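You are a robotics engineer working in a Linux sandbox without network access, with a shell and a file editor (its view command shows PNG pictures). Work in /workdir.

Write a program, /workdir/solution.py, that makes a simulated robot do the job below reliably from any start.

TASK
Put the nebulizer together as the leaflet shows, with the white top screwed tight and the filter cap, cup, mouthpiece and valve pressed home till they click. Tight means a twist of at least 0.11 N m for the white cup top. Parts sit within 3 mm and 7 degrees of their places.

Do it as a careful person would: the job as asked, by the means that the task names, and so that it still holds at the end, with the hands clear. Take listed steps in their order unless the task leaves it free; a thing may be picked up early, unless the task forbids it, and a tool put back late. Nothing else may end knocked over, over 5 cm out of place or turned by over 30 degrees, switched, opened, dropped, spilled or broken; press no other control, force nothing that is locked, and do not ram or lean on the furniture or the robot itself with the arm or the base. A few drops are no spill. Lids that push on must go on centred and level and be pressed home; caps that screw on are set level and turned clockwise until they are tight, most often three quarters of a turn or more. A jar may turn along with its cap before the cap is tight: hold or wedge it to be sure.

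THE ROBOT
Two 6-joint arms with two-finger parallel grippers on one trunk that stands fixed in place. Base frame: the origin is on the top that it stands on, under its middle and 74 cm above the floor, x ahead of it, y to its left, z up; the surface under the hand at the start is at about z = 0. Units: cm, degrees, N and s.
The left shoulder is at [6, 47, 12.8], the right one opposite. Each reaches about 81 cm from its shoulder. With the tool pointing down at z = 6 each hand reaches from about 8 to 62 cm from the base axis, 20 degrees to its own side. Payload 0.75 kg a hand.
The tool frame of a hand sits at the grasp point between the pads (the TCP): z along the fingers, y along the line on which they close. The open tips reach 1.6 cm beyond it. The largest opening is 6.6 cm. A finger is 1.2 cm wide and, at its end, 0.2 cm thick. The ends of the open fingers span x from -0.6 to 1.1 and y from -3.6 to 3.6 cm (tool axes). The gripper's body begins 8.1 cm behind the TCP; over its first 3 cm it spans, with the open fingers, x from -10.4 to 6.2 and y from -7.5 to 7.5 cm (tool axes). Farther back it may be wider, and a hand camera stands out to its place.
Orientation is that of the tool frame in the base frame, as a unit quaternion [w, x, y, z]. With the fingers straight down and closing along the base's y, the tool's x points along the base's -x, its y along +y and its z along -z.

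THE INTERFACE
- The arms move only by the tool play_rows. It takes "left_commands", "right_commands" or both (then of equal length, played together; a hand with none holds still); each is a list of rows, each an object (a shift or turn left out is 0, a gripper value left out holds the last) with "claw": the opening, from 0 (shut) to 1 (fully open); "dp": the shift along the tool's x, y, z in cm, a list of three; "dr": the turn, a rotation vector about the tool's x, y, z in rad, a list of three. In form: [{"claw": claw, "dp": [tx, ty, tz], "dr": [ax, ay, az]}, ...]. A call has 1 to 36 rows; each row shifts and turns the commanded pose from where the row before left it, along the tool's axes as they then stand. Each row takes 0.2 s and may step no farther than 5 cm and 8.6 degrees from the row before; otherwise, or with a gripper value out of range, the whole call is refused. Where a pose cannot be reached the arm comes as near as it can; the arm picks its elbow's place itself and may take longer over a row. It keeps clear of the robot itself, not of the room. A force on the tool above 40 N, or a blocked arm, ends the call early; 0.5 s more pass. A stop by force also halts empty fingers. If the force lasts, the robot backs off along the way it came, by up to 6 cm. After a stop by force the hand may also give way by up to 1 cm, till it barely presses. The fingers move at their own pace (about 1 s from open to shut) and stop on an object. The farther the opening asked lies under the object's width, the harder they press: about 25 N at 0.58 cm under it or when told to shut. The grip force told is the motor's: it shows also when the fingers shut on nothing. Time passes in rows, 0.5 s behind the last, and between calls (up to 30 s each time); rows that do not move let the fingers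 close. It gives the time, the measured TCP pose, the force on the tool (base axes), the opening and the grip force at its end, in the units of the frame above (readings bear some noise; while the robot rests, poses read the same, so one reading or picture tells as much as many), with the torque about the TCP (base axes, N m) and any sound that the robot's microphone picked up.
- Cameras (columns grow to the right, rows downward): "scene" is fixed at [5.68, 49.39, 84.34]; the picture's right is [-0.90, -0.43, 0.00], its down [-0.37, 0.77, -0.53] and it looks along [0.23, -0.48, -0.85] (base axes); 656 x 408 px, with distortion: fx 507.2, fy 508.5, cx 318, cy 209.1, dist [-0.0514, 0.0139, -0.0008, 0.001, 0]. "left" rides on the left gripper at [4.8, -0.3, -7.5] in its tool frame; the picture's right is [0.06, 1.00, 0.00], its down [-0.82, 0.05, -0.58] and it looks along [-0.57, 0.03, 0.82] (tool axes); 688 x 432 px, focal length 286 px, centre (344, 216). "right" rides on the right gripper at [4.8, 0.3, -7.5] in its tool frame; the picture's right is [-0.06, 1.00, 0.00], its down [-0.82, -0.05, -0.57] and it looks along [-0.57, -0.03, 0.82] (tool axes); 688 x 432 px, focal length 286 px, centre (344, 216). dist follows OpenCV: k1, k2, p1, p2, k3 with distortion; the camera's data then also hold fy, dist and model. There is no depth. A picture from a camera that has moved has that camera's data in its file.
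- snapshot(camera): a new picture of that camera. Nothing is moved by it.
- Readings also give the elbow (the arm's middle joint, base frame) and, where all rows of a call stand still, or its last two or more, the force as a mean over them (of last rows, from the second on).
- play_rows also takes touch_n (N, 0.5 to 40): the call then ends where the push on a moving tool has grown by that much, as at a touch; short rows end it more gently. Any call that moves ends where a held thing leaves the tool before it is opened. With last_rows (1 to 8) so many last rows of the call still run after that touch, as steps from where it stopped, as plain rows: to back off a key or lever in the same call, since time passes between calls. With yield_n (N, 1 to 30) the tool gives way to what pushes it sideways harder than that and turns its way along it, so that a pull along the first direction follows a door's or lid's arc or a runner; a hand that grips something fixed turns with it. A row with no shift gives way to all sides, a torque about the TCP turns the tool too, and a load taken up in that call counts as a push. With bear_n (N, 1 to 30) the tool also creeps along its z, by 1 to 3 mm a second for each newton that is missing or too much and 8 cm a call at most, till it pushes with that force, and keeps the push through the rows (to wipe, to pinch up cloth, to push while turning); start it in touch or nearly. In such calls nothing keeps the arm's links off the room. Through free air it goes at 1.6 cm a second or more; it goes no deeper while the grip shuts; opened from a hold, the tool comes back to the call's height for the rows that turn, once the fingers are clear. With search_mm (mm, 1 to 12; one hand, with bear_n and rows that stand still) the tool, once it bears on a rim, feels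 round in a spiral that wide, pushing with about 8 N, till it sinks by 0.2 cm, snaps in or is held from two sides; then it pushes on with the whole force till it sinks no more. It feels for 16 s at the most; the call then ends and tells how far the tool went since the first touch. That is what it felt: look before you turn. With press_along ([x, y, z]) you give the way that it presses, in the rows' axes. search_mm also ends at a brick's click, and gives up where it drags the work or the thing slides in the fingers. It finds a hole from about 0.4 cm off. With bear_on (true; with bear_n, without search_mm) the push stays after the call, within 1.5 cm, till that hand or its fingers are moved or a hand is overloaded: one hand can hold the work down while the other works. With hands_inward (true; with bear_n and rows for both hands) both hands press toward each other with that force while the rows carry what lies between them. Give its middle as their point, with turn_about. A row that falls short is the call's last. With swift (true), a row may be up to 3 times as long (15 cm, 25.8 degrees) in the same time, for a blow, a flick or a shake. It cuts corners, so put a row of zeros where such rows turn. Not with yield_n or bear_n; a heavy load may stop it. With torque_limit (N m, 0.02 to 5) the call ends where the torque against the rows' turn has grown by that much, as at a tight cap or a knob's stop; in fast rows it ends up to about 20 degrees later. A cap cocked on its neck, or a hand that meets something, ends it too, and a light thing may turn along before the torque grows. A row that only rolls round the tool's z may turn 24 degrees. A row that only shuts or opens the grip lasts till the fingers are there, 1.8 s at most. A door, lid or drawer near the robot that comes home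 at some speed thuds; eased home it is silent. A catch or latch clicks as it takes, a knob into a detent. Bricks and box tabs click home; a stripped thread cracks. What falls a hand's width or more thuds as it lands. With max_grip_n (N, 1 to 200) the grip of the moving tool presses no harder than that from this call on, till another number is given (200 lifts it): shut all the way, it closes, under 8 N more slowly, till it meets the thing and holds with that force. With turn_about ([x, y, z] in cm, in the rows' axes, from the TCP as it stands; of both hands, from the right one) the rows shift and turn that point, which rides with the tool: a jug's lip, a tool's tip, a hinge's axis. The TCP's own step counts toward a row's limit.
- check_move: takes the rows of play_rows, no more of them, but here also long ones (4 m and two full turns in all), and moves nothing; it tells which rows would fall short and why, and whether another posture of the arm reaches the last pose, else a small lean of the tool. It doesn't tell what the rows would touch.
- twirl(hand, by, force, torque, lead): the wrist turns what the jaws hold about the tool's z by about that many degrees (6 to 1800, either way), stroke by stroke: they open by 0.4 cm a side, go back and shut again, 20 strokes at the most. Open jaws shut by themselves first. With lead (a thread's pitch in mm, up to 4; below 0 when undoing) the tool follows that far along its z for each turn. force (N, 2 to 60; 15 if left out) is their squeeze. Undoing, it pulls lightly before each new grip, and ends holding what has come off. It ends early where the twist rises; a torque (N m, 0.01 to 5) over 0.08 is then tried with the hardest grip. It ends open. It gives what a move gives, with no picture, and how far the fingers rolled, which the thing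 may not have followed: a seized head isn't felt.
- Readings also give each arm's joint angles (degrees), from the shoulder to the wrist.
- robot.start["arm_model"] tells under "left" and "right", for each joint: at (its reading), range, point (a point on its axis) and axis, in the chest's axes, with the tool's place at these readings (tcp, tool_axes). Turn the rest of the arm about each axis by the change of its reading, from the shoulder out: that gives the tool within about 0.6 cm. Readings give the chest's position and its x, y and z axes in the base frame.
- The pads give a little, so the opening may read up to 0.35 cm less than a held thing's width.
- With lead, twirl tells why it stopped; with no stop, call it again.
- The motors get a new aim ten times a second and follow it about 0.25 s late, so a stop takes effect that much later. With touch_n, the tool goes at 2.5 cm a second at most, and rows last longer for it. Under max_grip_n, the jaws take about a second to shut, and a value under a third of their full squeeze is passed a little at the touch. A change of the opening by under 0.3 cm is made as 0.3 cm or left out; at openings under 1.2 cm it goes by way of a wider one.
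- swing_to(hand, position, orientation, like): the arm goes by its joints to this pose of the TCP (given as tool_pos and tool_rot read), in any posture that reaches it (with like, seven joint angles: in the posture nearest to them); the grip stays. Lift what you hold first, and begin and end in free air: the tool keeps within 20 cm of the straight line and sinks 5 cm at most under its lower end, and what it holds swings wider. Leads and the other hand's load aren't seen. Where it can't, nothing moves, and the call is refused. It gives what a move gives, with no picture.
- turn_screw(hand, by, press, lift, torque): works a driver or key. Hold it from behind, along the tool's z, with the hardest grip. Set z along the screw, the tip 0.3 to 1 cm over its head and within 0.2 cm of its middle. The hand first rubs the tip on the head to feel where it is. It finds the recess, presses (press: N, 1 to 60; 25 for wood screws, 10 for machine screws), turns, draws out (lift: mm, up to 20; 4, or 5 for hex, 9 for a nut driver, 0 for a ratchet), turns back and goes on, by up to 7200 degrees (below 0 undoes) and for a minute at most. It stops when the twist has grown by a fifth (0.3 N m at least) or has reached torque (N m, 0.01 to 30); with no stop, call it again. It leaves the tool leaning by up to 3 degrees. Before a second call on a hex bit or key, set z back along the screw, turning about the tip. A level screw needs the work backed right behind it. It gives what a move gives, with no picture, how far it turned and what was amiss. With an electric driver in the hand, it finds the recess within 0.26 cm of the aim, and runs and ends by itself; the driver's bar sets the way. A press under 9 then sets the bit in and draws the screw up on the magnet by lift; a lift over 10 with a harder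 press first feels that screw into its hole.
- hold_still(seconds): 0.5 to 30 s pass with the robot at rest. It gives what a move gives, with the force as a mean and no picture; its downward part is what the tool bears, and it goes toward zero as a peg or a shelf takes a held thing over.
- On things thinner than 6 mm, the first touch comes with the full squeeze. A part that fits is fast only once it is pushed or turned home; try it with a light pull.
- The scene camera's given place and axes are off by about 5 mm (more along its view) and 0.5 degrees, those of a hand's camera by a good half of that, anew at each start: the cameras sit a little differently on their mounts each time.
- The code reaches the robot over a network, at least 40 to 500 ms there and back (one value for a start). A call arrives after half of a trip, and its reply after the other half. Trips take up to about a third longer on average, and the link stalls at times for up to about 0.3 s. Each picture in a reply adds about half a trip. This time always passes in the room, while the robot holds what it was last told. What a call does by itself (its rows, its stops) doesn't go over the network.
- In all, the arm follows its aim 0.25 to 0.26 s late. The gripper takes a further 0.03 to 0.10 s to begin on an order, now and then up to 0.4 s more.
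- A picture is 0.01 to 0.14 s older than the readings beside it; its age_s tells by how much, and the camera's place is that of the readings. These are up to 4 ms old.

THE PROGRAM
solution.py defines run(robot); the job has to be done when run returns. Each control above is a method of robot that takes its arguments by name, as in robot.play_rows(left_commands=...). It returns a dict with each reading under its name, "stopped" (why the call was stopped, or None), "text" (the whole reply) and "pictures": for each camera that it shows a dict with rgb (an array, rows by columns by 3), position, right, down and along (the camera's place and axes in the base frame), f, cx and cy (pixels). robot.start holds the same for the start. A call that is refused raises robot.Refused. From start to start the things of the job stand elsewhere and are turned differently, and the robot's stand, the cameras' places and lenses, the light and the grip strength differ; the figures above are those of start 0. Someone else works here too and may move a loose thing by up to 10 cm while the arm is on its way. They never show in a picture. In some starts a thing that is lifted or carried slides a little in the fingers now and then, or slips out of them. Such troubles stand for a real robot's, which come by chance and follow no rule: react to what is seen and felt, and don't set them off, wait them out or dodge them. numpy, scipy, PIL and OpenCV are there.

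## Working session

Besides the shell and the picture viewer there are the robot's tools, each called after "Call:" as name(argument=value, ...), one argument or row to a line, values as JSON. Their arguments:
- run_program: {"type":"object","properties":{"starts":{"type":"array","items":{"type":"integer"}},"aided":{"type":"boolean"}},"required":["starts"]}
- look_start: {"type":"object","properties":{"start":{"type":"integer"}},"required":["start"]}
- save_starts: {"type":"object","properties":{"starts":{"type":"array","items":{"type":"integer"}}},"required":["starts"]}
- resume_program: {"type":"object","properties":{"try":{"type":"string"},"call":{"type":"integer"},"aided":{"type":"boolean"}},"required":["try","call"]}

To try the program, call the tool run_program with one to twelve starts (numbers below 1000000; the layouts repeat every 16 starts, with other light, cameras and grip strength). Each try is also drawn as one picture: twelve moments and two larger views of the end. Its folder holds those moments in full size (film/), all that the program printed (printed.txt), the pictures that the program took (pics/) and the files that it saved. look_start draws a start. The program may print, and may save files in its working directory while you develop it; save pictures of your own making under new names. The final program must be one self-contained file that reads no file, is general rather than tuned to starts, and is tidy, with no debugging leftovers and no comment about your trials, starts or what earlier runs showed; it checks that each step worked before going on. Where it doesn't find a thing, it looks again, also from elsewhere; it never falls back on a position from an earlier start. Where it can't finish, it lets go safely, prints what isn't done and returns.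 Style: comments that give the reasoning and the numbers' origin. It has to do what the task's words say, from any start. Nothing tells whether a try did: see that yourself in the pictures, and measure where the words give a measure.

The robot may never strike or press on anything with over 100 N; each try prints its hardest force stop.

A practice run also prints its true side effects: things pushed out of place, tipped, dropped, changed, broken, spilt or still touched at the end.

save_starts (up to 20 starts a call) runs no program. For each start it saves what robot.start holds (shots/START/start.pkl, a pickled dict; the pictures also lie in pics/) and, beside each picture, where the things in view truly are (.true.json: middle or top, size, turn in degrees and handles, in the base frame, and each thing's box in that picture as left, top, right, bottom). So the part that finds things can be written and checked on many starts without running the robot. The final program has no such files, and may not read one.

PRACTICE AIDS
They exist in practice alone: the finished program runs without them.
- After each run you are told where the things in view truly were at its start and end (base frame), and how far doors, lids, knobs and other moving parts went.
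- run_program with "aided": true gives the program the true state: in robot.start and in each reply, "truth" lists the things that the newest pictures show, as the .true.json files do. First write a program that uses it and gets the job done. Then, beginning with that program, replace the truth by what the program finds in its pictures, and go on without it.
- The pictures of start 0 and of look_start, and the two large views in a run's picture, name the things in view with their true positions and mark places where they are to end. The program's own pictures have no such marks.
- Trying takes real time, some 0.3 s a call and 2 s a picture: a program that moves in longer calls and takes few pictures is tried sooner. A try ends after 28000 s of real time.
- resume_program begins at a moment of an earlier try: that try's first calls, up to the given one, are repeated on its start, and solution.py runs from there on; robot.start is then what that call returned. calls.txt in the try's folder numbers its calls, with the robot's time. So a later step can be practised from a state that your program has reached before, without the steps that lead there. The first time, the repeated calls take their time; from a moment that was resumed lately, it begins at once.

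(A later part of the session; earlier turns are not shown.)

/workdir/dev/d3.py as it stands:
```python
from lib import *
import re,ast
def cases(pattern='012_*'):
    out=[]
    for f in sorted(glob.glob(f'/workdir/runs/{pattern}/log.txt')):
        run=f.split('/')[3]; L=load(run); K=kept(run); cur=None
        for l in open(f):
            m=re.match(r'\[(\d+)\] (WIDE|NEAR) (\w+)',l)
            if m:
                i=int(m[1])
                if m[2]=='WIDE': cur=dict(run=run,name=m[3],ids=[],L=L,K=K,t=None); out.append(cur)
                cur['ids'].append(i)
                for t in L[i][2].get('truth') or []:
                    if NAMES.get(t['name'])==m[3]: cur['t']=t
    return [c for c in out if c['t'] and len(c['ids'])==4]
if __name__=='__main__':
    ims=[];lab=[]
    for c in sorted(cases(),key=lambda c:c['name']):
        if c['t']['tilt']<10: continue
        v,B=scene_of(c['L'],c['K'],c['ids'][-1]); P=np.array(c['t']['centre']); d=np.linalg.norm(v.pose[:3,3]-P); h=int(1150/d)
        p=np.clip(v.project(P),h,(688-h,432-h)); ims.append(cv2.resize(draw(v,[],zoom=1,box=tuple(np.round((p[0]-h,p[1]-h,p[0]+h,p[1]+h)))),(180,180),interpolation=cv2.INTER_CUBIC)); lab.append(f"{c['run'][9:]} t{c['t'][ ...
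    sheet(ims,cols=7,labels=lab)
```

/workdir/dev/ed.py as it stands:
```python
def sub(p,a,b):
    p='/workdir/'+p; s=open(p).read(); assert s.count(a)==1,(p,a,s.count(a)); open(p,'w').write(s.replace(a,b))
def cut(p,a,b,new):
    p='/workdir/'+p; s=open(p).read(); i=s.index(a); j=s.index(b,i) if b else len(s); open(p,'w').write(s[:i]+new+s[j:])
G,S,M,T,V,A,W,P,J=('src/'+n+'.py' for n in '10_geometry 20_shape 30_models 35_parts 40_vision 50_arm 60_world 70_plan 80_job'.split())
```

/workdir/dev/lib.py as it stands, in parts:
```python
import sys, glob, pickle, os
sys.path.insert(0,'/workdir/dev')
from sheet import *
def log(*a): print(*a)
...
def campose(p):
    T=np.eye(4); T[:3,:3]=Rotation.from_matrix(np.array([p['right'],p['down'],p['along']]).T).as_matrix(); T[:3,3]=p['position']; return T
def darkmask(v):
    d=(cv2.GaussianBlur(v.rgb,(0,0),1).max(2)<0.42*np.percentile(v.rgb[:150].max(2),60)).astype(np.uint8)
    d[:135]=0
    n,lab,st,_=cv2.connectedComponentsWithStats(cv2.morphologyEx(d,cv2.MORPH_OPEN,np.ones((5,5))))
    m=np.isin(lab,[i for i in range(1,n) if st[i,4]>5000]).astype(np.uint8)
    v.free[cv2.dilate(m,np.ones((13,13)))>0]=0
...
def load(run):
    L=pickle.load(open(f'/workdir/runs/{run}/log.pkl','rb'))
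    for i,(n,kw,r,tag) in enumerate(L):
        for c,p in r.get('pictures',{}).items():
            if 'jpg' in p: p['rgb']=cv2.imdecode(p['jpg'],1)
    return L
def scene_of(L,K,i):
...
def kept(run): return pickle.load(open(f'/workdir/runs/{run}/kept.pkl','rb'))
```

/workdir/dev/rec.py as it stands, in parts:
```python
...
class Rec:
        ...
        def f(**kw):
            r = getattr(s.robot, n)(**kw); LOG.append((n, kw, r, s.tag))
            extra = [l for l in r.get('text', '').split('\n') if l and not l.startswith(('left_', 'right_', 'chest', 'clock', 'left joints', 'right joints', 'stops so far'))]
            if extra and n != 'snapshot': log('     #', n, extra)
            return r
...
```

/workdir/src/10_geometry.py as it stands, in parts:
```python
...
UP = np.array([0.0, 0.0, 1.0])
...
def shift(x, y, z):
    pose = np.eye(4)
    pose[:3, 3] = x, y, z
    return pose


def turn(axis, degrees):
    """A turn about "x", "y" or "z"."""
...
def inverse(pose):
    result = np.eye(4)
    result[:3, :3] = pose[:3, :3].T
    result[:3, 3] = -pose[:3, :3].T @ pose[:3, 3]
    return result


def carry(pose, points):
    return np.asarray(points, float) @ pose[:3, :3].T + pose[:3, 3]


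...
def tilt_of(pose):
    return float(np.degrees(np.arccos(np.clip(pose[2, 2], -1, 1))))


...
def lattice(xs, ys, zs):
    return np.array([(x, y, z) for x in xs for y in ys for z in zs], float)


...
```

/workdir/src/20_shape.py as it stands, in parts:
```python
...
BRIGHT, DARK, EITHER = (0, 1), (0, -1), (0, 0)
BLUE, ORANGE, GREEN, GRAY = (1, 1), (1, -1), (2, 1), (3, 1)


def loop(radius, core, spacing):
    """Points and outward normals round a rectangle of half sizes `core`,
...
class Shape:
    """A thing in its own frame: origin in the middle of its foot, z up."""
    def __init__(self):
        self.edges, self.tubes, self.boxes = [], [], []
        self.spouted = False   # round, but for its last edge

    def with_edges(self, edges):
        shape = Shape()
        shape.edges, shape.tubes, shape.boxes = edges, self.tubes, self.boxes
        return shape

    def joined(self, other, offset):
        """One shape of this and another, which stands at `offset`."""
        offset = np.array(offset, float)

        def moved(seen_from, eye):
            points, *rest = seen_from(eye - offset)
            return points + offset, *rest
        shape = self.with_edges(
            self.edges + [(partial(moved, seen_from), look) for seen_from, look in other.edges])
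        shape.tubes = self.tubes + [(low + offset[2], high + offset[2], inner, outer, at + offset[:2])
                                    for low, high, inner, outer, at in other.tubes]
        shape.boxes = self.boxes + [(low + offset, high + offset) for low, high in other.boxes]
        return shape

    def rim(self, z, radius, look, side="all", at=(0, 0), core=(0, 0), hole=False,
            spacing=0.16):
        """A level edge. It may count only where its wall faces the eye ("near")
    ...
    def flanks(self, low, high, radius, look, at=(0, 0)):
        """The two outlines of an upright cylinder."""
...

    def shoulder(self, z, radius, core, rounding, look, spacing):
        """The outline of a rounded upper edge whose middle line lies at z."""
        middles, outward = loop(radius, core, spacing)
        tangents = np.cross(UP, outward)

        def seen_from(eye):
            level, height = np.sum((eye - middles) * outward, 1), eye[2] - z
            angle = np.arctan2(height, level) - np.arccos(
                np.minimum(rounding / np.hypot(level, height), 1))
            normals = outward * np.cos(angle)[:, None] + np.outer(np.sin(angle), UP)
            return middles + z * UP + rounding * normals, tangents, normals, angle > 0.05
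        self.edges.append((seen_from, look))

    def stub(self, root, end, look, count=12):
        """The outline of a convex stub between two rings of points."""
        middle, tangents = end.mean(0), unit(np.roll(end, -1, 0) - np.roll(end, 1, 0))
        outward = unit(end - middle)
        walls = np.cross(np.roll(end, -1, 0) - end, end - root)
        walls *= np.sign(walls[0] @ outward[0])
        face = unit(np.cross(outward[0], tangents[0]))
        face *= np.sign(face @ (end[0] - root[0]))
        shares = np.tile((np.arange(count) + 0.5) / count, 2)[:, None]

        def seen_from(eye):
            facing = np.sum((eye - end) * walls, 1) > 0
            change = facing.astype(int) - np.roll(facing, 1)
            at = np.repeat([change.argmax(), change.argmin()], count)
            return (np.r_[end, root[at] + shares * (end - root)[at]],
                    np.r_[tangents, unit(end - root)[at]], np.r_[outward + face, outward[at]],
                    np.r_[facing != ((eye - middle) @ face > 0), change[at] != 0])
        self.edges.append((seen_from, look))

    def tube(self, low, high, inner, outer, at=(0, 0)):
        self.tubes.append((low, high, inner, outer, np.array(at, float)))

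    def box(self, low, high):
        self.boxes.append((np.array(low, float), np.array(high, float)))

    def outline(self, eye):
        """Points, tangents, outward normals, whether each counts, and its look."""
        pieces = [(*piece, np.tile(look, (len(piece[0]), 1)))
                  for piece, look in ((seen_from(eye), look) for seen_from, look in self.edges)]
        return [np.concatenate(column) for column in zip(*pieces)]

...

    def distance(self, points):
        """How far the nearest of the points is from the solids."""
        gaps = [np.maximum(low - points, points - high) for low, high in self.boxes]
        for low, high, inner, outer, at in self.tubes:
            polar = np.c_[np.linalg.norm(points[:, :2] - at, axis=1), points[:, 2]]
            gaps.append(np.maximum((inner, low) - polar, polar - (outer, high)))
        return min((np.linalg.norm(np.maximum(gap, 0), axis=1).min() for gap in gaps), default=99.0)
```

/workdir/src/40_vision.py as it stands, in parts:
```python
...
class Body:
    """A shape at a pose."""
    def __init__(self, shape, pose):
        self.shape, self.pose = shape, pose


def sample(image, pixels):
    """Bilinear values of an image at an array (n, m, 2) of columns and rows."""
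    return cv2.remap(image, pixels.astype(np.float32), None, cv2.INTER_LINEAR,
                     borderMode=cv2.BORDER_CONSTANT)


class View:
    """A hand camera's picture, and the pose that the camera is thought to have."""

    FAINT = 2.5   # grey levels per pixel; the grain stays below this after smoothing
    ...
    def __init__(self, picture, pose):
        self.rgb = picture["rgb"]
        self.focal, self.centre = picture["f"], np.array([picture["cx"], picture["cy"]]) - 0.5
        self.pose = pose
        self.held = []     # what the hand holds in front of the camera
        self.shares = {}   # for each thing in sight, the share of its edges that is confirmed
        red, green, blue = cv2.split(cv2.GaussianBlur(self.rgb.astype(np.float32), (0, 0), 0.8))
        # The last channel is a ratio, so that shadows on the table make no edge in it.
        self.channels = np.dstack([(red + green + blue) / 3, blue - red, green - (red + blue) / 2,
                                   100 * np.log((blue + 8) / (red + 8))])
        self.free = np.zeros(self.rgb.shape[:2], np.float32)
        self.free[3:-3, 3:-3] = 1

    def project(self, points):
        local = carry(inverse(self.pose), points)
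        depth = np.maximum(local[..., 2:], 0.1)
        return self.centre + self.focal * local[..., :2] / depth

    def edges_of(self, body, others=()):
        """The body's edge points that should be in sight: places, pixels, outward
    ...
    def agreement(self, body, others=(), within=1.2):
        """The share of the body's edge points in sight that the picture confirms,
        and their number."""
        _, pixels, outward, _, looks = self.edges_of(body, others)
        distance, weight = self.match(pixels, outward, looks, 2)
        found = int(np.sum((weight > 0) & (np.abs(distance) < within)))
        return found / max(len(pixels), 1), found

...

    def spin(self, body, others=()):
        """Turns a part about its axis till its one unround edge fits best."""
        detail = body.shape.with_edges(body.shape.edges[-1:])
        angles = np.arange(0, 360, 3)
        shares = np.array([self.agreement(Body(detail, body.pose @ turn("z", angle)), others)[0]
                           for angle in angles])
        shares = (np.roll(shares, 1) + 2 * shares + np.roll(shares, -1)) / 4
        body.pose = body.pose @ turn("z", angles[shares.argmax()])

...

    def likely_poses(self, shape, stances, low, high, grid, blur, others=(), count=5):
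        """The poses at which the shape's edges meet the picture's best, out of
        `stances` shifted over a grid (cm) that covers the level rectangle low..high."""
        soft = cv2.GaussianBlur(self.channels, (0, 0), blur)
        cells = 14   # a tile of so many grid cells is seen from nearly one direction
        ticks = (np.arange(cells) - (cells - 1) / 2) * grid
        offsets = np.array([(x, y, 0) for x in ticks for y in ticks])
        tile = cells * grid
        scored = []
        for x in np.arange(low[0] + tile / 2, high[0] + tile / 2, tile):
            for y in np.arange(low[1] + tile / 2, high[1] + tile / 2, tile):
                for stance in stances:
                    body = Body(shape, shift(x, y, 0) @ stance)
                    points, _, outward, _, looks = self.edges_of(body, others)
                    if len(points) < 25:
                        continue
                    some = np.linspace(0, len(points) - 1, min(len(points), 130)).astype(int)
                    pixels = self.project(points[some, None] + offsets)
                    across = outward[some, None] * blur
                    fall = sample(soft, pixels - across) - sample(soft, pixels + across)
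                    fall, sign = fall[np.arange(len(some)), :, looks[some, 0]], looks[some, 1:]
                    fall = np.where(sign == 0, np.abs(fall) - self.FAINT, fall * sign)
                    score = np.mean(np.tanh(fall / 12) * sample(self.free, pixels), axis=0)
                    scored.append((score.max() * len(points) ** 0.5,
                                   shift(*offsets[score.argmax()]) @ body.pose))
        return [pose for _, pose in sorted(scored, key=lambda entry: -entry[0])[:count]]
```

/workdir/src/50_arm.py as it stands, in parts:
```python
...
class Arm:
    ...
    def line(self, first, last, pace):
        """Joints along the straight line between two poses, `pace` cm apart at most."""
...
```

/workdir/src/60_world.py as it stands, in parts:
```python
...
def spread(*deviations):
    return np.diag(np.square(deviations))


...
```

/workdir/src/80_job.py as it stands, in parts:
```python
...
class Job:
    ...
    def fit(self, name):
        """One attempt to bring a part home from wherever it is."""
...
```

View /tmp/a.png

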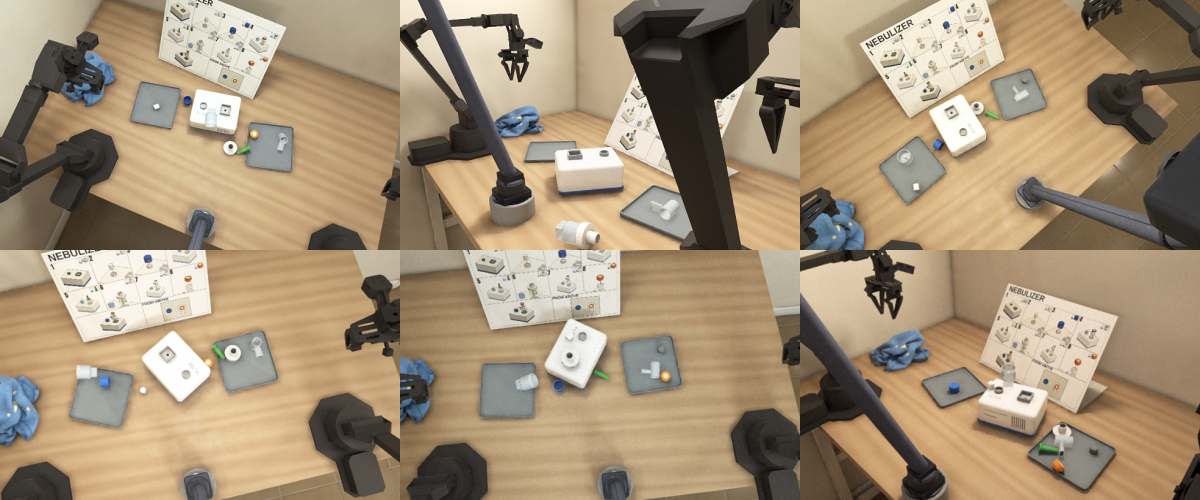

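```bash
cd /workdir && cp -r src /tmp/src_v4 && cat > src/30_models.py <<'E'
# All sizes below were measured by laying these models on close pictures of the things.

# The finger on the tool's +y side, with its pad at y = 0: its outline as the hand's
# camera sees it, from the root of the pad over the tip to the back of the knuckle.
FINGER_OUTLINE = np.array([
    (-3.85, 1.01, -9.0), (-0.18, 0.03, 1.6), (0.79, 0.03, 1.6), (0.79, 0.16, 1.6),
    (1.57, 1.7, -2.0), (1.75, 2.0, -3.2), (1.75, 9.0, -3.2), (1.75, 9.0, -9.0)])
DECK = 7.81        # the compressor's top
TRAY_FLOOR = 0.38


def fingers_shape(width):
    shape = Shape()
    for side in (1, -1):
        root, far, near, outer, back = (FINGER_OUTLINE[:5] + (0, width / 2, 0)) * (1, side, 1)
        shape.line(far, (far + root) / 2, (0, -side, 0), DARK)
        shape.line(far, near, UP, DARK, spacing=0.08)
        shape.line(outer, back, (1, 0, 0), DARK)
    return shape


def compressor_shape():
    shape = Shape()
    # The white housing on its blue base.
    shape.shoulder(DECK - 1.06, (7.42, 5.42), 1.06, BRIGHT, 0.29)
    shape.rim(0.65, 0.5, BLUE, "crease", core=(7.97, 5.98), spacing=0.47)
    shape.box((-7.42, -5.42, 0), (7.42, 5.42, DECK))
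    shape.box((-8.38, -6.38, 0.75), (8.38, 6.38, DECK - 1.06))
    # The cup's square socket, bevelled inside, with the air outlet in its middle.
    x, outer, inner, top = 3.5, 1.845, 1.45, 9.08
    square = partial(shape.rim, radius=0, at=(x, 0), spacing=0.17)
    square(top, look=DARK, side="far", core=(outer, outer))
    square(top, look=BRIGHT, side="crease", core=(outer, outer))
    square(DECK, look=DARK, side="near", core=(outer, outer))
    square(top - 0.2, look=DARK, side="far", core=(inner, inner), hole=True)
    square(DECK, look=DARK, side="near", core=(inner, inner), hole=True)
    shape.rim(DECK, 0.37, DARK, at=(x, 0), spacing=0.1)
    for side in (-1, 1):
        for face, height in ((inner, top - 0.2), (inner + 0.15, top)):
            low, high = sorted((side * face, side * outer))
            shape.box((x + low, -outer, DECK), (x + high, outer, height))
            shape.box((x - outer, low, DECK), (x + outer, high, height))
    # The filter's round socket, bevelled too.
    at, outer, inner, top = (-4.5, 0), 1.29, 0.96, 8.68
    shape.rim(top, outer, DARK, "far", at)
    shape.rim(top, outer, BRIGHT, "crease", at)
    shape.rim(DECK, outer, DARK, "near", at)
    shape.rim(top - 0.2, inner, DARK, "far", at, hole=True)
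    shape.rim(DECK, inner, DARK, "near", at, hole=True)
    shape.tube(DECK, top - 0.2, inner, outer, at)
    shape.tube(DECK, top, inner + 0.12, outer, at)
    # The upright strokes of the word FILTER.
    for stroke in (-6.3, -5.61, -5.23, -4.44, -3.9, -3.2):
        for side in (-1, 1):
            edge = stroke + 0.075 * side
            shape.line((edge, -3.35, DECK), (edge, -2.65, DECK), (side, 0, 0), DARK)
    return shape


def tray_shape():
    shape = Shape()
    shape.rim(1.02, 1.25, GRAY, "far", core=(7.235, 7.235), spacing=0.3)
    shape.rim(0.37, 1.25, GRAY, "near", core=(7.19, 7.19), spacing=0.3)
    for low, high in ((-8.5, -8.1), (8.1, 8.5)):
        shape.box((low, -8.1, 0), (high, 8.1, 1.02))
        shape.box((-8.1, low, 0), (8.1, high, 1.02))
    return shape


def leaflet_shape():
    shape = Shape()
    shape.line((-21, -9.62, 0.45), (21, -9.62, 0.45), -UP, WHITE, 0.6)
    for side in (-1, 1):
        shape.line((side * 21, -9.62, 0.45), (side * 21, 5.3, 26.4), (side, 0, 0), WHITE, 0.6)
    for z in range(2, 27, 4):   # the sheet leans back by 30 degrees
        shape.box((-20.8, -9.6 + 0.575 * z, 0), (20.8, 9.6, z))
    return shape


def filter_shape():
    shape = Shape()
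    shape.rim(2.0, 0.905, BRIGHT, spacing=0.1)
    shape.rim(0, 0.905, EITHER, "crease")
    shape.flanks(0, 2.0, 0.905, EITHER)
    shape.tube(0, 2.0, SOLID, 0.905)
    return shape


def squeezed_filter_shape(width, across):
    """Between the fingers the felt is oval, and it lies in the hand's shadow."""
    shape = Shape()
    oval = loop(0.9, (0, 0), 0.1)[0]
    oval -= max(1 - width / 1.8, 0) * np.outer(oval @ across, across)
    shape.stub(oval + UP, oval + 2 * UP, EITHER, 4)
    shape.stub(oval + UP, oval, EITHER, 4)
    shape.tube(0, 2.0, SOLID, 0.6)
    return shape


def cap_shape():
    shape = Shape()
    shape.rim(2.3, 1.645, BLUE, "far")
    shape.rim(2.3, 1.645, EITHER, "crease")
    shape.rim(0.04, 1.645, BLUE, "near")
    shape.flanks(0.04, 2.3, 1.645, BLUE)
    shape.tube(0.04, 2.3, SOLID, 1.645)
    return shape


def cup_shape():
    shape = Shape()
    shape.rim(5.77, 2.08, BRIGHT, "far")
    shape.rim(5.77, 1.89, BRIGHT, hole=True)
    shape.rim(1.94, 2.09, EITHER, "crease")
    shape.flanks(1.94, 4.77, 2.09, EITHER)
    shape.tube(1.94, 5.77, 1.89, 2.09)
    shape.tube(1.94, 2.14, SOLID, 2.09)
    shape.box((-1.28, -1.28, 0), (1.28, 1.28, 1.94))
    return shape


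def foot_shape():
    """The bevels of the cup's square foot, which shine through its clear plastic."""
    shape = Shape()
    shape.rim(0.03, 0, BRIGHT, "near", core=(1.36, 1.36), spacing=0.08)
    for corner in lattice((-1.33, 1.33), (-1.33, 1.33), [0]):
        shape.line(corner, corner + 1.8 * UP, np.cross(UP, corner), BRIGHT, 0.08)
    shape.box((-1.21, -1.21, 0), (1.21, 1.21, 2))
    shape.tube(1.85, 5.8, SOLID, 2.25)
    return shape


def baffle_shape():
    shape = Shape()
    shape.rim(0.05, 1.19, GREEN, "near")
    shape.rim(0.25, 1.19, GREEN, "far")
    shape.rim(4.9, 0.57, GREEN, spacing=0.1)
    shape.flanks(3.0, 4.9, 0.57, GREEN)
    shape.tube(0.05, 0.25, SOLID, 1.19)
    shape.tube(0, 3.0, SOLID, 0.7)
    shape.tube(0, 4.9, SOLID, 0.57)
    return shape


def top_shape():
    shape = Shape()
    shape.rim(1.4, 2.5, EITHER)
    shape.rim(0, 2.5, EITHER, "crease")
    shape.rim(3.4, 0.858, BRIGHT, hole=True, spacing=0.1)
    shape.tube(0, 1.4, SOLID, 2.5)
    shape.tube(0, 3.4, 0.858, 1.05)
    return shape


def spout_shape(look=EITHER):
    shape = Shape()
    circle = loop(1, (0, 0), 0.15)[0][:, [0, 2, 1]]
    shape.stub(circle * (0.93, 0, 0.59) + (0, -1.2, 2.92),
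               circle * (1.17, 0, 0.69) + (0, -4.22, 2.92), look, 16)
    shape.box((-0.85, -4.0, 2.7), (0.85, -1.2, 3.1))
    return shape


def mouthpiece_shape():
    """Its tube alone; the spout is joined to it."""
    shape = Shape()
    shape.rim(4.5, 1.42, EITHER)
    shape.rim(4.5, 1.215, BRIGHT, hole=True)
    shape.rim(0, 1.42, EITHER, "crease")
    shape.flanks(0, 4.5, 1.42, EITHER)
    shape.tube(0, 4.5, 1.215, 1.42)
    return shape


def valve_shape():
    shape = Shape()
    shape.rim(1.7, 1.494, ORANGE, "far")
    shape.rim(0.72, 1.494, ORANGE, "near")
    shape.flanks(0.72, 1.7, 1.494, ORANGE)
    shape.rim(1.85, 0.82, BLUE)   # a white disc
    shape.tube(0.72, 1.7, SOLID, 1.494)
    return shape


def fallen_shape(name):
    """A part's outline from any side. The edges above are those that light from
    overhead draws on a standing part, and are of no use once it has toppled."""
    look, drums = {   # each drum: its two heights and its radius
        "filter": (PALE, [(0, 2.0, 0.9)]),
        "cap": (BLUE, [(0.04, 2.35, 1.645)]),
        "cup": (PALE, [(1.95, 5.77, 2.12)]),
        "baffle": (GREEN, [(0.03, 0.27, 1.19), (0.27, 3.0, 0.68), (3.0, 4.9, 0.57)]),
        "top": (PALE, [(0, 1.4, 2.5), (1.4, 3.4, 1.1)]),
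        "mouthpiece": (PALE, [(0, 4.5, 1.42)]),
        "valve": (ORANGE, [(0, 0.72, 1.15), (0.72, 1.7, 1.49)]),
    }[name]
    shape = spout_shape(look) if name == "mouthpiece" else Shape()
    for low, high, radius in drums:
        shape.prism(loop(radius, (0, 0), 0.15)[0], low, high, look)
        shape.tube(low, high, SOLID, radius)
    if name == "cup":
        shape.prism(loop(0.2, (1.2, 1.2), 0.15)[0], 0, 1.4, look)
        shape.box((-1.3, -1.3, 0), (1.3, 1.3, 1.95))
    if name == "cap":   # its hollow tells it from one that stands the right way up
        shape.rim(0.04, 1.33, BRIGHT, hole=True)
    return shape


E
cat > /tmp/e.py <<'E'
import sys; sys.path.insert(0,'/workdir/dev')
from ed import *
sub(S,"BLUE, ORANGE, GREEN, GRAY = (1, 1), (1, -1), (2, 1), (3, 1)\n","BLUE, ORANGE, GREEN, GRAY = (1, 1), (1, -1), (2, 1), (3, 1)\nWHITE, PALE = (4, 1), (4, 0)\nSOLID = -1   # the inner radius of a tube that has no bore\n")
sub(S,"        self.spouted = False   # round, but for its last edge\n","")
cut(S,"    def with_edges","    def joined","")
sub(S,"""        shape = self.with_edges(
            self.edges + [(partial(moved, seen_from), look) for seen_from, look in other.edges])
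""","""        shape = Shape()
        shape.edges = self.edges + [(partial(moved, edge), look) for edge, look in other.edges]
""")
sub(S,"def joined(self, other, offset):","def joined(self, other, offset=(0, 0, 0)):")
sub(S,"def shoulder(self, z, radius, core, rounding, look, spacing):","def shoulder(self, z, core, rounding, look, spacing):")
sub(S,"middles, outward = loop(radius, core, spacing)","middles, outward = loop(0, core, spacing)")
sub(S,"def stub(self, root, end, look, count=12):","def stub(self, root, end, look, count):")
sub(S,"    def tube(self,",'''    def prism(self, ring, low, high, look):
        """The outline of an upright prism, from whichever side it is seen."""
        for end in (low, high):
            self.stub(ring + (low + high) / 2 * UP, ring + end * UP, look,
                      int((high - low) / 0.32) + 1)

    def tube(self,''')
sub(V,"""        # The last channel is a ratio, so that shadows on the table make no edge in it.
""","""        # The fourth channel is a ratio, so that shadows on the table make no edge in it.
        # In the fifth, even the shaded side of white plastic stands out from the wood.
""")
sub(V,"100 * np.log((blue + 8) / (red + 8))])","100 * np.log((blue + 8) / (red + 8)), blue])")
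cut(V,"    def spin(","    def likely_poses",'''    def contrasts(self, body, weights, others=()):
        """For each edge point, a weighted sum of the light just inside, on and just
        outside it, squashed to -1..1 so that no single strong edge prevails."""
        _, pixels, across, _, _ = self.edges_of(body, others)
        if not len(pixels):
            return np.zeros(1)
        light = sample(self.channels, pixels[:, None] + across[:, None] * [[-1.7], [0], [1.7]])
        return np.tanh(light[..., 0] @ weights / 8)

''')
E
python3 /tmp/e.py; cat > src/35_parts.py <<'E'
# seat: the part's final place on the compressor.   proud: how far above it the part
# rests before it is pressed or screwed home.   entry: how far it sinks to come to rest.
# period: the turn after which it fits again (0: it is round).
# pinch, width, grip: the height and width at which it is held, and how hard (N).
# enough: the share of its edges that a picture must confirm.
Part = namedtuple("Part", "shape seat proud entry height period pinch width grip enough")

PARTS = {   # in the leaflet's order
    "filter": Part(filter_shape(), (-4.5, 0, 7.8), 0, 0.9, 2.0, 0, 1.3, 1.8, 6, 0.7),
    "cap": Part(cap_shape(), (-4.5, 0, 7.8), 0.1, 1.9, 2.45, 0, 0.9, 3.3, 25, 0.7),
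    "cup": Part(cup_shape(), (3.5, 0, 7.8), 0.1, 1.2, 5.8, 90, 4.0, 4.2, 25, 0.55),
    "baffle": Part(baffle_shape(), (3.5, 0, 9.8), 0, 3.8, 5.0, 0, 3.9, 1.2, 20, 0.6),
    "top": Part(top_shape(), (3.5, 0, 12.5), 0.6, 1.8, 3.4, 0, 0.6, 5.0, 20, 0.7),
    "mouthpiece": Part(mouthpiece_shape().joined(spout_shape()),
                       (3.5, 0, 13.95), 0.45, 1.5, 4.5, 360, 2.8, 2.85, 25, 0.6),
    "valve": Part(valve_shape(), (3.5, 0, 17.75), 0.4, 0.3, 1.85, 0, 0.9, 3.0, 25, 0.7),
}

# The parts that click: the opening at which the fingertips press on them, and how
# deep the tapered tips then stand in an open rim.
CLICKING = {"cap": (1.3, 0), "cup": (2.8, 0.7), "mouthpiece": (2.25, 0), "valve": (1.3, 0)}

# How a dropped part can come to lie: the tilt of its axis, and its turn about that axis.
FALLS = {
    "filter": [(90, 0)],
    "cap": [(90, 0), (180, 0)],
    "cup": [(77, 0), (90, 45)],
    "baffle": [(97, 0)],
    "top": [(90, 0), (125, 0)],
    "mouthpiece": [(90, 85), (90, -85), (35, 0), (155, 0)],
    "valve": [(55, 0), (90, 0), (180, 0)],
}

FURNITURE = {"compressor": compressor_shape(), "leaflet": leaflet_shape(),
             "left tray": tray_shape(), "right tray": tray_shape()}


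E
cd dev; cat > d4.py <<'E'
from d3 import *
import time
from multiprocessing import Pool
cv2.setNumThreads(1)
def lowest(shape,pose): return carry(pose,shape.outline(np.array([50.,30,20]))[0])[:,2].min()
def stances_of(name):
    sh=fallen_shape(name); out=[]
    for tilt,roll in FALLS[name]:
        P=turn('x',tilt)@turn('z',roll)@shift(0,0,-PARTS[name].height/2); P=shift(0,0,-lowest(sh,P))@P
        out+=[turn('z',y)@P for y in range(0,360,15 if tilt<180 else 360)]
    return out
def work(k):
    c=C[k//2]; name=c['name']; t=c['t']; v,B=scene_of(c['L'],c['K'],c['ids'][1+k%2]); B['compressor'].shape=FURNITURE['compressor']; others=list(B.values())
    P=np.array(t['centre']); t0=time.time(); fits=[]
    for level in (0.25,DECK):
        mid=P[:2] if level<1 else B['compressor'].pose[:2,3]
        for fam,sh,st,grid,blur,dev in (('up',mouthpiece_shape() if name=='mouthpiece' else PARTS[name].shape,[np.eye(4)],0.15,1.5,(.3,.3,.3,5,5,6)),('down',fallen_shape(name),stances_of(name),0.3,2.5,(.3,.3,.3,7,7,7))):
            for s in v.likely_poses(sh,[shift(0,0,level)@x for x in st],mid-8.3,mid+8.3,grid,blur,others,8):
                b=Body(sh,s); v.fit(b,spread(*dev),others)
                if fam=='up' and name=='mouthpiece':
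                    b=Body(PARTS[name].shape,max((b.pose@turn('z',a) for a in range(0,360,4)),key=lambda p:v.contrasts(Body(spout_shape(),p),(.5,0,-.5),others+[b]).sum())); v.fit(b,spread(*dev),others)
                share,found=v.agreement(b,others); n=found/max(share,1e-6)
                fits.append((found-1.5*(n-found),share,found,fam,np.linalg.norm(carry(b.pose,(0,-1.45*(name=='mouthpiece'),PARTS[name].height/2))-P),tilt_of(b.pose)))
    fits.sort(key=lambda f:-f[0]); ok=lambda f:f[4]<1.6 and abs(f[5]-t['tilt'])<22
    g=next((f for f in fits if ok(f)),None); w=next((f for f in fits if not ok(f)),None); F=lambda f:'none' if f is None else '%.0f %.2f n%d %s d%.1f t%.0f'%f
    return f"{'  ' if g is fits[0] else 'XX'} {name[:5]} s{c['run'][9:]}#{c['ids'][1+k%2]} z{P[2]:.0f} t{t['tilt']} | {F(g)} | {F(w)} | {time.time()-t0:.0f}s"
C=sorted(cases(),key=lambda c:c['name'])
with Pool(os.cpu_count()) as p:
    for l in p.imap(work,range(0,2*len(C),2)): print(l)
E
nproc; time OMP_NUM_THREADS=1 python3 d4.py
```

```text
2
   baffl s10#117 z1 t97 | 37 0.70 n103 down d0.3 t103 | -34 0.45 n40 up d1.9 t0 | 5s
   baffl s12#117 z2 t105 | 40 0.72 n96 down d0.9 t105 | 0 0.00 n0 up d11.4 t0 | 4s
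   baffl s14#115 z1 t97 | 90 0.85 n123 down d0.4 t95 | -48 0.39 n35 up d2.3 t2 | 5s
   baffl s15#114 z3 t0 | 79 0.96 n85 up d0.7 t0 | 0 0.00 n0 up d22.1 t0 | 4s
   baffl s3#115 z1 t97 | 110 0.92 n127 down d0.3 t98 | 0 0.00 n0 up d22.0 t0 | 4s
   baffl s4#117 z1 t97 | 62 0.76 n118 down d0.7 t100 | 0 0.00 n0 up d16.7 t0 | 5s
   baffl s8#115 z3 t0 | 85 0.98 n88 up d0.2 t0 | -44 0.29 n16 up d23.5 t1 | 4s
   cap s10#66 z2 t88 | 95 0.98 n98 down d0.3 t86 | 2 0.63 n17 up d6.5 t5 | 4s
   cap s12#66 z2 t180 | 84 0.92 n97 down d0.3 t179 | 59 1.00 n59 up d0.4 t1 | 5s
   cap s14#64 z1 t180 | 132 0.95 n144 down d0.4 t177 | 74 0.91 n86 up d0.4 t1 | 4s
   cap s15#64 z1 t0 | 71 0.87 n92 up d0.7 t1 | 2 0.61 n92 down d0.8 t91 | 4s
XX cap s3#64 z2 t0 | none | 74 0.91 n86 up d3.8 t1 | 4s
   cap s8#64 z9 t0 | 50 0.88 n64 up d0.5 t1 | 13 0.89 n16 down d11.5 t89 | 4s
   cup s10#91 z3 t0 | 84 0.81 n127 up d0.4 t2 | 16 0.64 n114 down d20.8 t102 | 9s
   cup s12#91 z3 t78 | 184 0.98 n188 down d0.5 t79 | 6 0.64 n36 up d28.3 t2 | 8s
   cup s14#89 z3 t69 | 200 1.00 n200 down d0.3 t71 | 24 0.65 n128 down d1.7 t99 | 10s
   cup s15#89 z2 t77 | 191 0.99 n194 down d0.8 t78 | 2 0.67 n10 up d8.8 t4 | 9s
XX cup s3#89 z11 t0 | -8 0.58 n95 up d0.3 t4 | 17 1.00 n17 up d9.6 t3 | 9s
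   cup s8#89 z3 t0 | 79 0.81 n124 up d0.2 t1 | -8 0.55 n37 up d8.9 t2 | 10s
   filte s10#41 z1 t90 | 63 0.97 n66 down d0.6 t98 | 41 0.83 n59 up d24.3 t6 | 3s
   filte s12#41 z1 t0 | 76 0.99 n78 up d0.3 t1 | 21 0.76 n39 down d15.2 t87 | 3s
XX filte s14#39 z9 t90 | none | 22 0.73 n51 up d2.3 t7 | 3s
   filte s15#39 z1 t0 | 68 0.94 n76 up d0.8 t0 | 19 0.76 n37 down d1.5 t90 | 3s
   filte s3#39 z9 t0 | 70 0.96 n75 up d0.2 t1 | 23 0.75 n46 up d9.1 t1 | 3s
   filte s8#39 z1 t0 | 74 0.97 n77 up d0.3 t2 | 28 0.76 n52 down d0.3 t91 | 3s
   filte s9#55 z1 t90 | 63 0.97 n66 down d0.8 t89 | 41 0.85 n56 up d27.2 t6 | 3s
   mouth s10#169 z2 t90 | 164 0.99 n165 down d0.3 t91 | 66 0.78 n116 down d3.0 t89 | 12s
   mouth s14#167 z2 t90 | 153 0.99 n156 down d0.2 t90 | 98 0.88 n123 down d2.7 t89 | 13s
   mouth s15#164 z1 t90 | 161 0.99 n164 down d0.7 t92 | -24 0.48 n39 up d10.9 t5 | 11s
   mouth s3#165 z2 t90 | 132 0.92 n152 down d0.5 t91 | 58 0.74 n122 down d3.2 t88 | 14s
   mouth s8#166 z1 t90 | 150 0.96 n159 down d0.5 t92 | -28 0.53 n87 down d1.1 t154 | 11s
   top s10#142 z2 t0 | 143 0.99 n146 up d0.4 t0 | 40 0.73 n93 down d0.4 t123 | 7s
   top s12#142 z2 t0 | 143 0.99 n146 up d0.2 t0 | 77 0.86 n103 down d0.7 t129 | 7s
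   top s14#140 z11 t0 | 92 0.82 n138 up d0.5 t2 | 40 0.91 n48 down d11.5 t122 | 7s
   top s15#139 z2 t0 | 144 0.97 n152 up d0.8 t0 | 45 0.75 n90 down d0.5 t131 | 6s
   top s3#140 z2 t0 | 140 0.97 n148 up d0.3 t0 | 21 0.66 n87 down d0.9 t152 | 7s
XX top s8#140 z10 t24 | -13 0.56 n74 up d1.1 t3 | 15 0.69 n45 down d8.9 t97 | 7s
   valve s12#180 z1 t0 | 100 1.00 n100 up d0.3 t1 | 50 0.81 n77 down d0.8 t51 | 5s
   valve s15#189 z1 t0 | 95 0.98 n98 up d0.7 t3 | 77 0.93 n86 down d0.7 t45 | 5s
XX valve s3#190 z2 t54 | none | 19 0.67 n70 down d0.4 t99 | 5s
   valve s8#191 z1 t0 | 90 0.96 n96 up d0.3 t0 | 56 0.84 n78 down d0.8 t54 | 6s
real	2m12.309s
user	4m12.978s
sys	0m0.792s
```

```bash
cd /workdir/dev && cat > q1.py <<'E'
from lib import *
from collections import Counter
C=Counter()
for run in sorted(os.listdir('/workdir/runs')):
    if run[:3] not in ('010','011','012'): continue
    L=pickle.load(open(f'/workdir/runs/{run}/log.pkl','rb'))
    for n,kw,r,_ in L:
        for l in r.get('text','').split('\n'):
            if 'heard' in l: C[n,l,str(r.get('heard'))]+=1
        if r.get('stopped'): C[r['stopped'][:90]]+=1
print(C); r=[e[2] for e in L if e[0]=='snapshot'][3]; print(r.keys(), r['text'][:300])
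r=[e[2] for e in L if e[0]=='play_rows'][3]; print(r.keys())
E
python3 q1.py; df -h /workdir | tail -1; du -sh /workdir/runs
```

```text
Counter({('play_rows', 'heard: thud', 'thud'): 31, ('play_rows', 'heard: snap', 'snap'): 23, ('play_rows', 'heard: thud, thud', 'thud, thud'): 4, 'stopped in row 4 (right hand): the force on the tool passed its limit at 40 N (the reading': 2, 'stopped in row 4 (left hand): the force on the tool passed its limit at 40 N (the readings': 1, 'stopped in row 2 (left hand): the force on the tool passed its limit at 41 N (the readings': 1, 'stopped in row 6 (left hand): the force on the tool passed its limit at 40 N (the readings': 1, 'stopped in row 8 (left hand): the force on the tool passed its limit at 40 N (the readings': 1, ('play_rows', 'heard: pop', 'pop'): 1, 'stopped in row 5 (right hand): the held thing left the tool; the commanded pose is now the': 1, ('hold_still', 'heard: thud, thud', 'thud, thud'): 1})
dict_keys(['stopped', 'text', 'taken', 'truth', 'pictures']) taken
dict_keys(['stopped', 'text', 'clock', 'left_tool_pos', 'left_tool_rot', 'left_force', 'left_mean force', 'left_torque', 'left_width', 'left_gripper_force', 'left_joint angles', 'left_elbow', 'right_tool_pos', 'right_tool_rot', 'right_force', 'right_mean force', 'right_torque', 'right_width', 'right_gripper_force', 'right_joint angles', 'right_elbow', "right joints allow a turn about the tool's z of", 'chest position', 'chest axes', 'truth', 'pictures'])
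/dev/vda        252G  3.6G   78G   5% /
2.1G	/workdir/runs
```

```bash
cd /workdir && cat > /tmp/e.py <<'E'
import sys; sys.path.insert(0,'/workdir/dev')
from ed import *
sub(M,"((-8.5, -8.1), (8.1, 8.5))","((-8.4, -8.1), (8.1, 8.4))")
sub(S,"    def distance(self, points):",'''    def hull(self):
        """Points on the solids' edges."""
        rings = [loop(outer, (0, 0), 0.3)[0] + (*at, z)
                 for low, high, _, outer, at in self.tubes for z in (low, high)]
        return np.concatenate(rings + [lattice(*zip(low, high)) for low, high in self.boxes])

    def distance(self, points):''')
sub(V,"""        self.shape, self.pose = shape, pose
""","""        self.shape, self.pose = shape, pose

    def hull(self):
        return carry(self.pose, self.shape.hull())

    def distance(self, points):
        return self.shape.distance(carry(inverse(self.pose), points))

    def resting(self, level):
        \"\"\"Its pose, raised or lowered till its lowest point is at that level.\"\"\"
        return shift(0, 0, level - self.hull()[:, 2].min()) @ self.pose
""")
cut(V,"    def likely_poses",None,'''    def likely_poses(self, shape, stances, middle, half, grid, blur, others=()):
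        """The eight poses at which the shape's edges meet the picture's best, out of
        `stances` shifted over a level grid (cm) that reaches `half` round `middle`."""
        soft = cv2.GaussianBlur(self.channels, (0, 0), blur)
        cells = 14   # a tile of so many grid cells is seen from nearly one direction
        tiles = int(np.ceil(2 * half / (cells * grid)))
        ticks = (np.arange(cells) - (cells - 1) / 2) * grid
        offsets = lattice(ticks, ticks, [0])
        ticks = (np.arange(tiles) - (tiles - 1) / 2) * cells * grid
        scored = []
        for tile in lattice(ticks, ticks, [0]) + middle:
            for stance in stances:
                body = Body(shape, shift(*tile) @ stance)
                points, _, outward, _, looks = self.edges_of(body, others)
                if len(points) < 25:
                    continue
                some = np.linspace(0, len(points) - 1, min(len(points), 130)).astype(int)
                pixels = self.project(points[some, None] + offsets)
                across = outward[some, None] * blur
                fall = sample(soft, pixels - across) - sample(soft, pixels + across)
                fall, sign = fall[np.arange(len(some)), :, looks[some, 0]], looks[some, 1:]
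                fall = np.where(sign == 0, np.abs(fall) - self.FAINT, fall * sign)
                score = np.mean(np.tanh(fall / 12) * sample(self.free, pixels), axis=0)
                scored.append((score.max() * len(points) ** 0.5,
                               shift(*offsets[score.argmax()]) @ body.pose))
        return [pose for _, pose in sorted(scored, key=lambda entry: -entry[0])[:8]]


''')
E
python3 /tmp/e.py; cd dev; cat > l1.py <<'E'
from lib import *
for run in sorted(os.listdir('/workdir/runs')):
    if run[:3] not in ('011','012'): continue
    L=load(run); K=kept(run); t=[t for t in L[0][2]['truth'] if 'leaflet' in t['name']][0]; out=[]
    views=[]
    for s in ('left','right'):
        p=L[0][2]['pictures'][s]; v=View(p,campose(p)); darkmask(v); views.append(v)
    views+=[scene_of(L,K,i)[0] for i in sorted(K)[:7]]
    for v in views:
        sh=leaflet_shape(); fits=[(0,0,99)]
        for s in v.likely_poses(sh,[turn('z',y) for y in range(-114,-65,6)],(58,0,0),22,0.8,4):
            b=Body(sh,s); v.fit(b,spread(.8,.8,.2,.7,.7,6)); sh_,n=v.agreement(b); fits.append((n,sh_,np.linalg.norm(b.pose[:2,3]-t['centre'][:2])))
        out.append('%d %.2f %.0f'%max(fits))
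    print(run[4:],' | '.join(out))
E
python3 l1.py
```

```text
start0 85 1.00 1 | 74 0.96 3 | 91 0.95 5 | 76 1.00 0 | 89 1.00 0 | 64 1.00 1 | 100 1.00 0 | 85 1.00 1 | 50 1.00 1
start1 62 0.70 12 | 69 0.75 44 | 86 0.79 0 | 108 1.00 1 | 72 1.00 1 | 58 0.44 21 | 94 1.00 0 | 89 1.00 0 | 80 1.00 0
start11 105 0.98 1 | 99 0.96 2 | 106 0.89 3 | 81 1.00 1 | 77 1.00 2 | 110 1.00 1 | 112 1.00 0 | 126 1.00 0 | 58 0.72 34
start2 15 0.33 20 | 60 0.83 1 | 79 1.00 2 | 95 0.99 1 | 75 0.95 0 | 119 1.00 1 | 94 1.00 1 | 106 0.95 1 | 80 1.00 1
start7 91 1.00 2 | 88 0.97 2 | 108 0.89 7 | 82 1.00 1 | 78 1.00 1 | 95 1.00 1 | 50 1.00 1 | 115 1.00 2 | 55 0.71 37
start10 104 0.92 3 | 72 1.00 2 | 101 0.97 2 | 94 1.00 1 | 52 0.64 13 | 135 0.94 1 | 49 1.00 21 | 131 1.00 1 | 89 0.76 0
start12 67 0.89 2 | 68 0.54 32 | 105 0.88 2 | 82 0.93 0 | 93 0.88 0 | 97 0.96 0 | 106 1.00 1 | 87 0.91 1 | 84 1.00 0
start14 34 0.41 13 | 63 1.00 1 | 86 0.77 2 | 61 0.73 1 | 77 0.76 1 | 104 0.87 0 | 111 0.88 0 | 61 0.80 0 | 76 0.94 1
start15 32 0.36 32 | 96 1.00 1 | 44 0.34 17 | 81 0.76 0 | 64 1.00 0 | 73 0.84 1 | 93 0.90 0 | 48 0.47 8 | 57 0.83 0
start3 58 0.78 11 | 49 1.00 1 | 93 0.82 3 | 94 1.00 1 | 99 0.94 1 | 134 1.00 0 | 99 0.93 0 | 79 0.95 0 | 76 1.00 0
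start4 111 0.98 0 | 92 1.00 1 | 127 1.00 1 | 81 1.00 1 | 95 0.98 1 | 118 1.00 1 | 39 0.93 14 | 121 1.00 1 | 67 1.00 1
start8 66 0.80 3 | 55 1.00 3 | 88 0.75 3 | 45 0.37 26 | 41 0.53 1 | 66 0.86 0 | 110 0.80 0 | 67 0.70 1 | 65 1.00 0
start9 73 0.92 2 | 58 0.81 15 | 89 0.80 1 | 97 1.00 1 | 87 0.86 1 | 90 0.88 0 | 76 0.88 21 | 32 0.86 4 | 95 0.99 1
```

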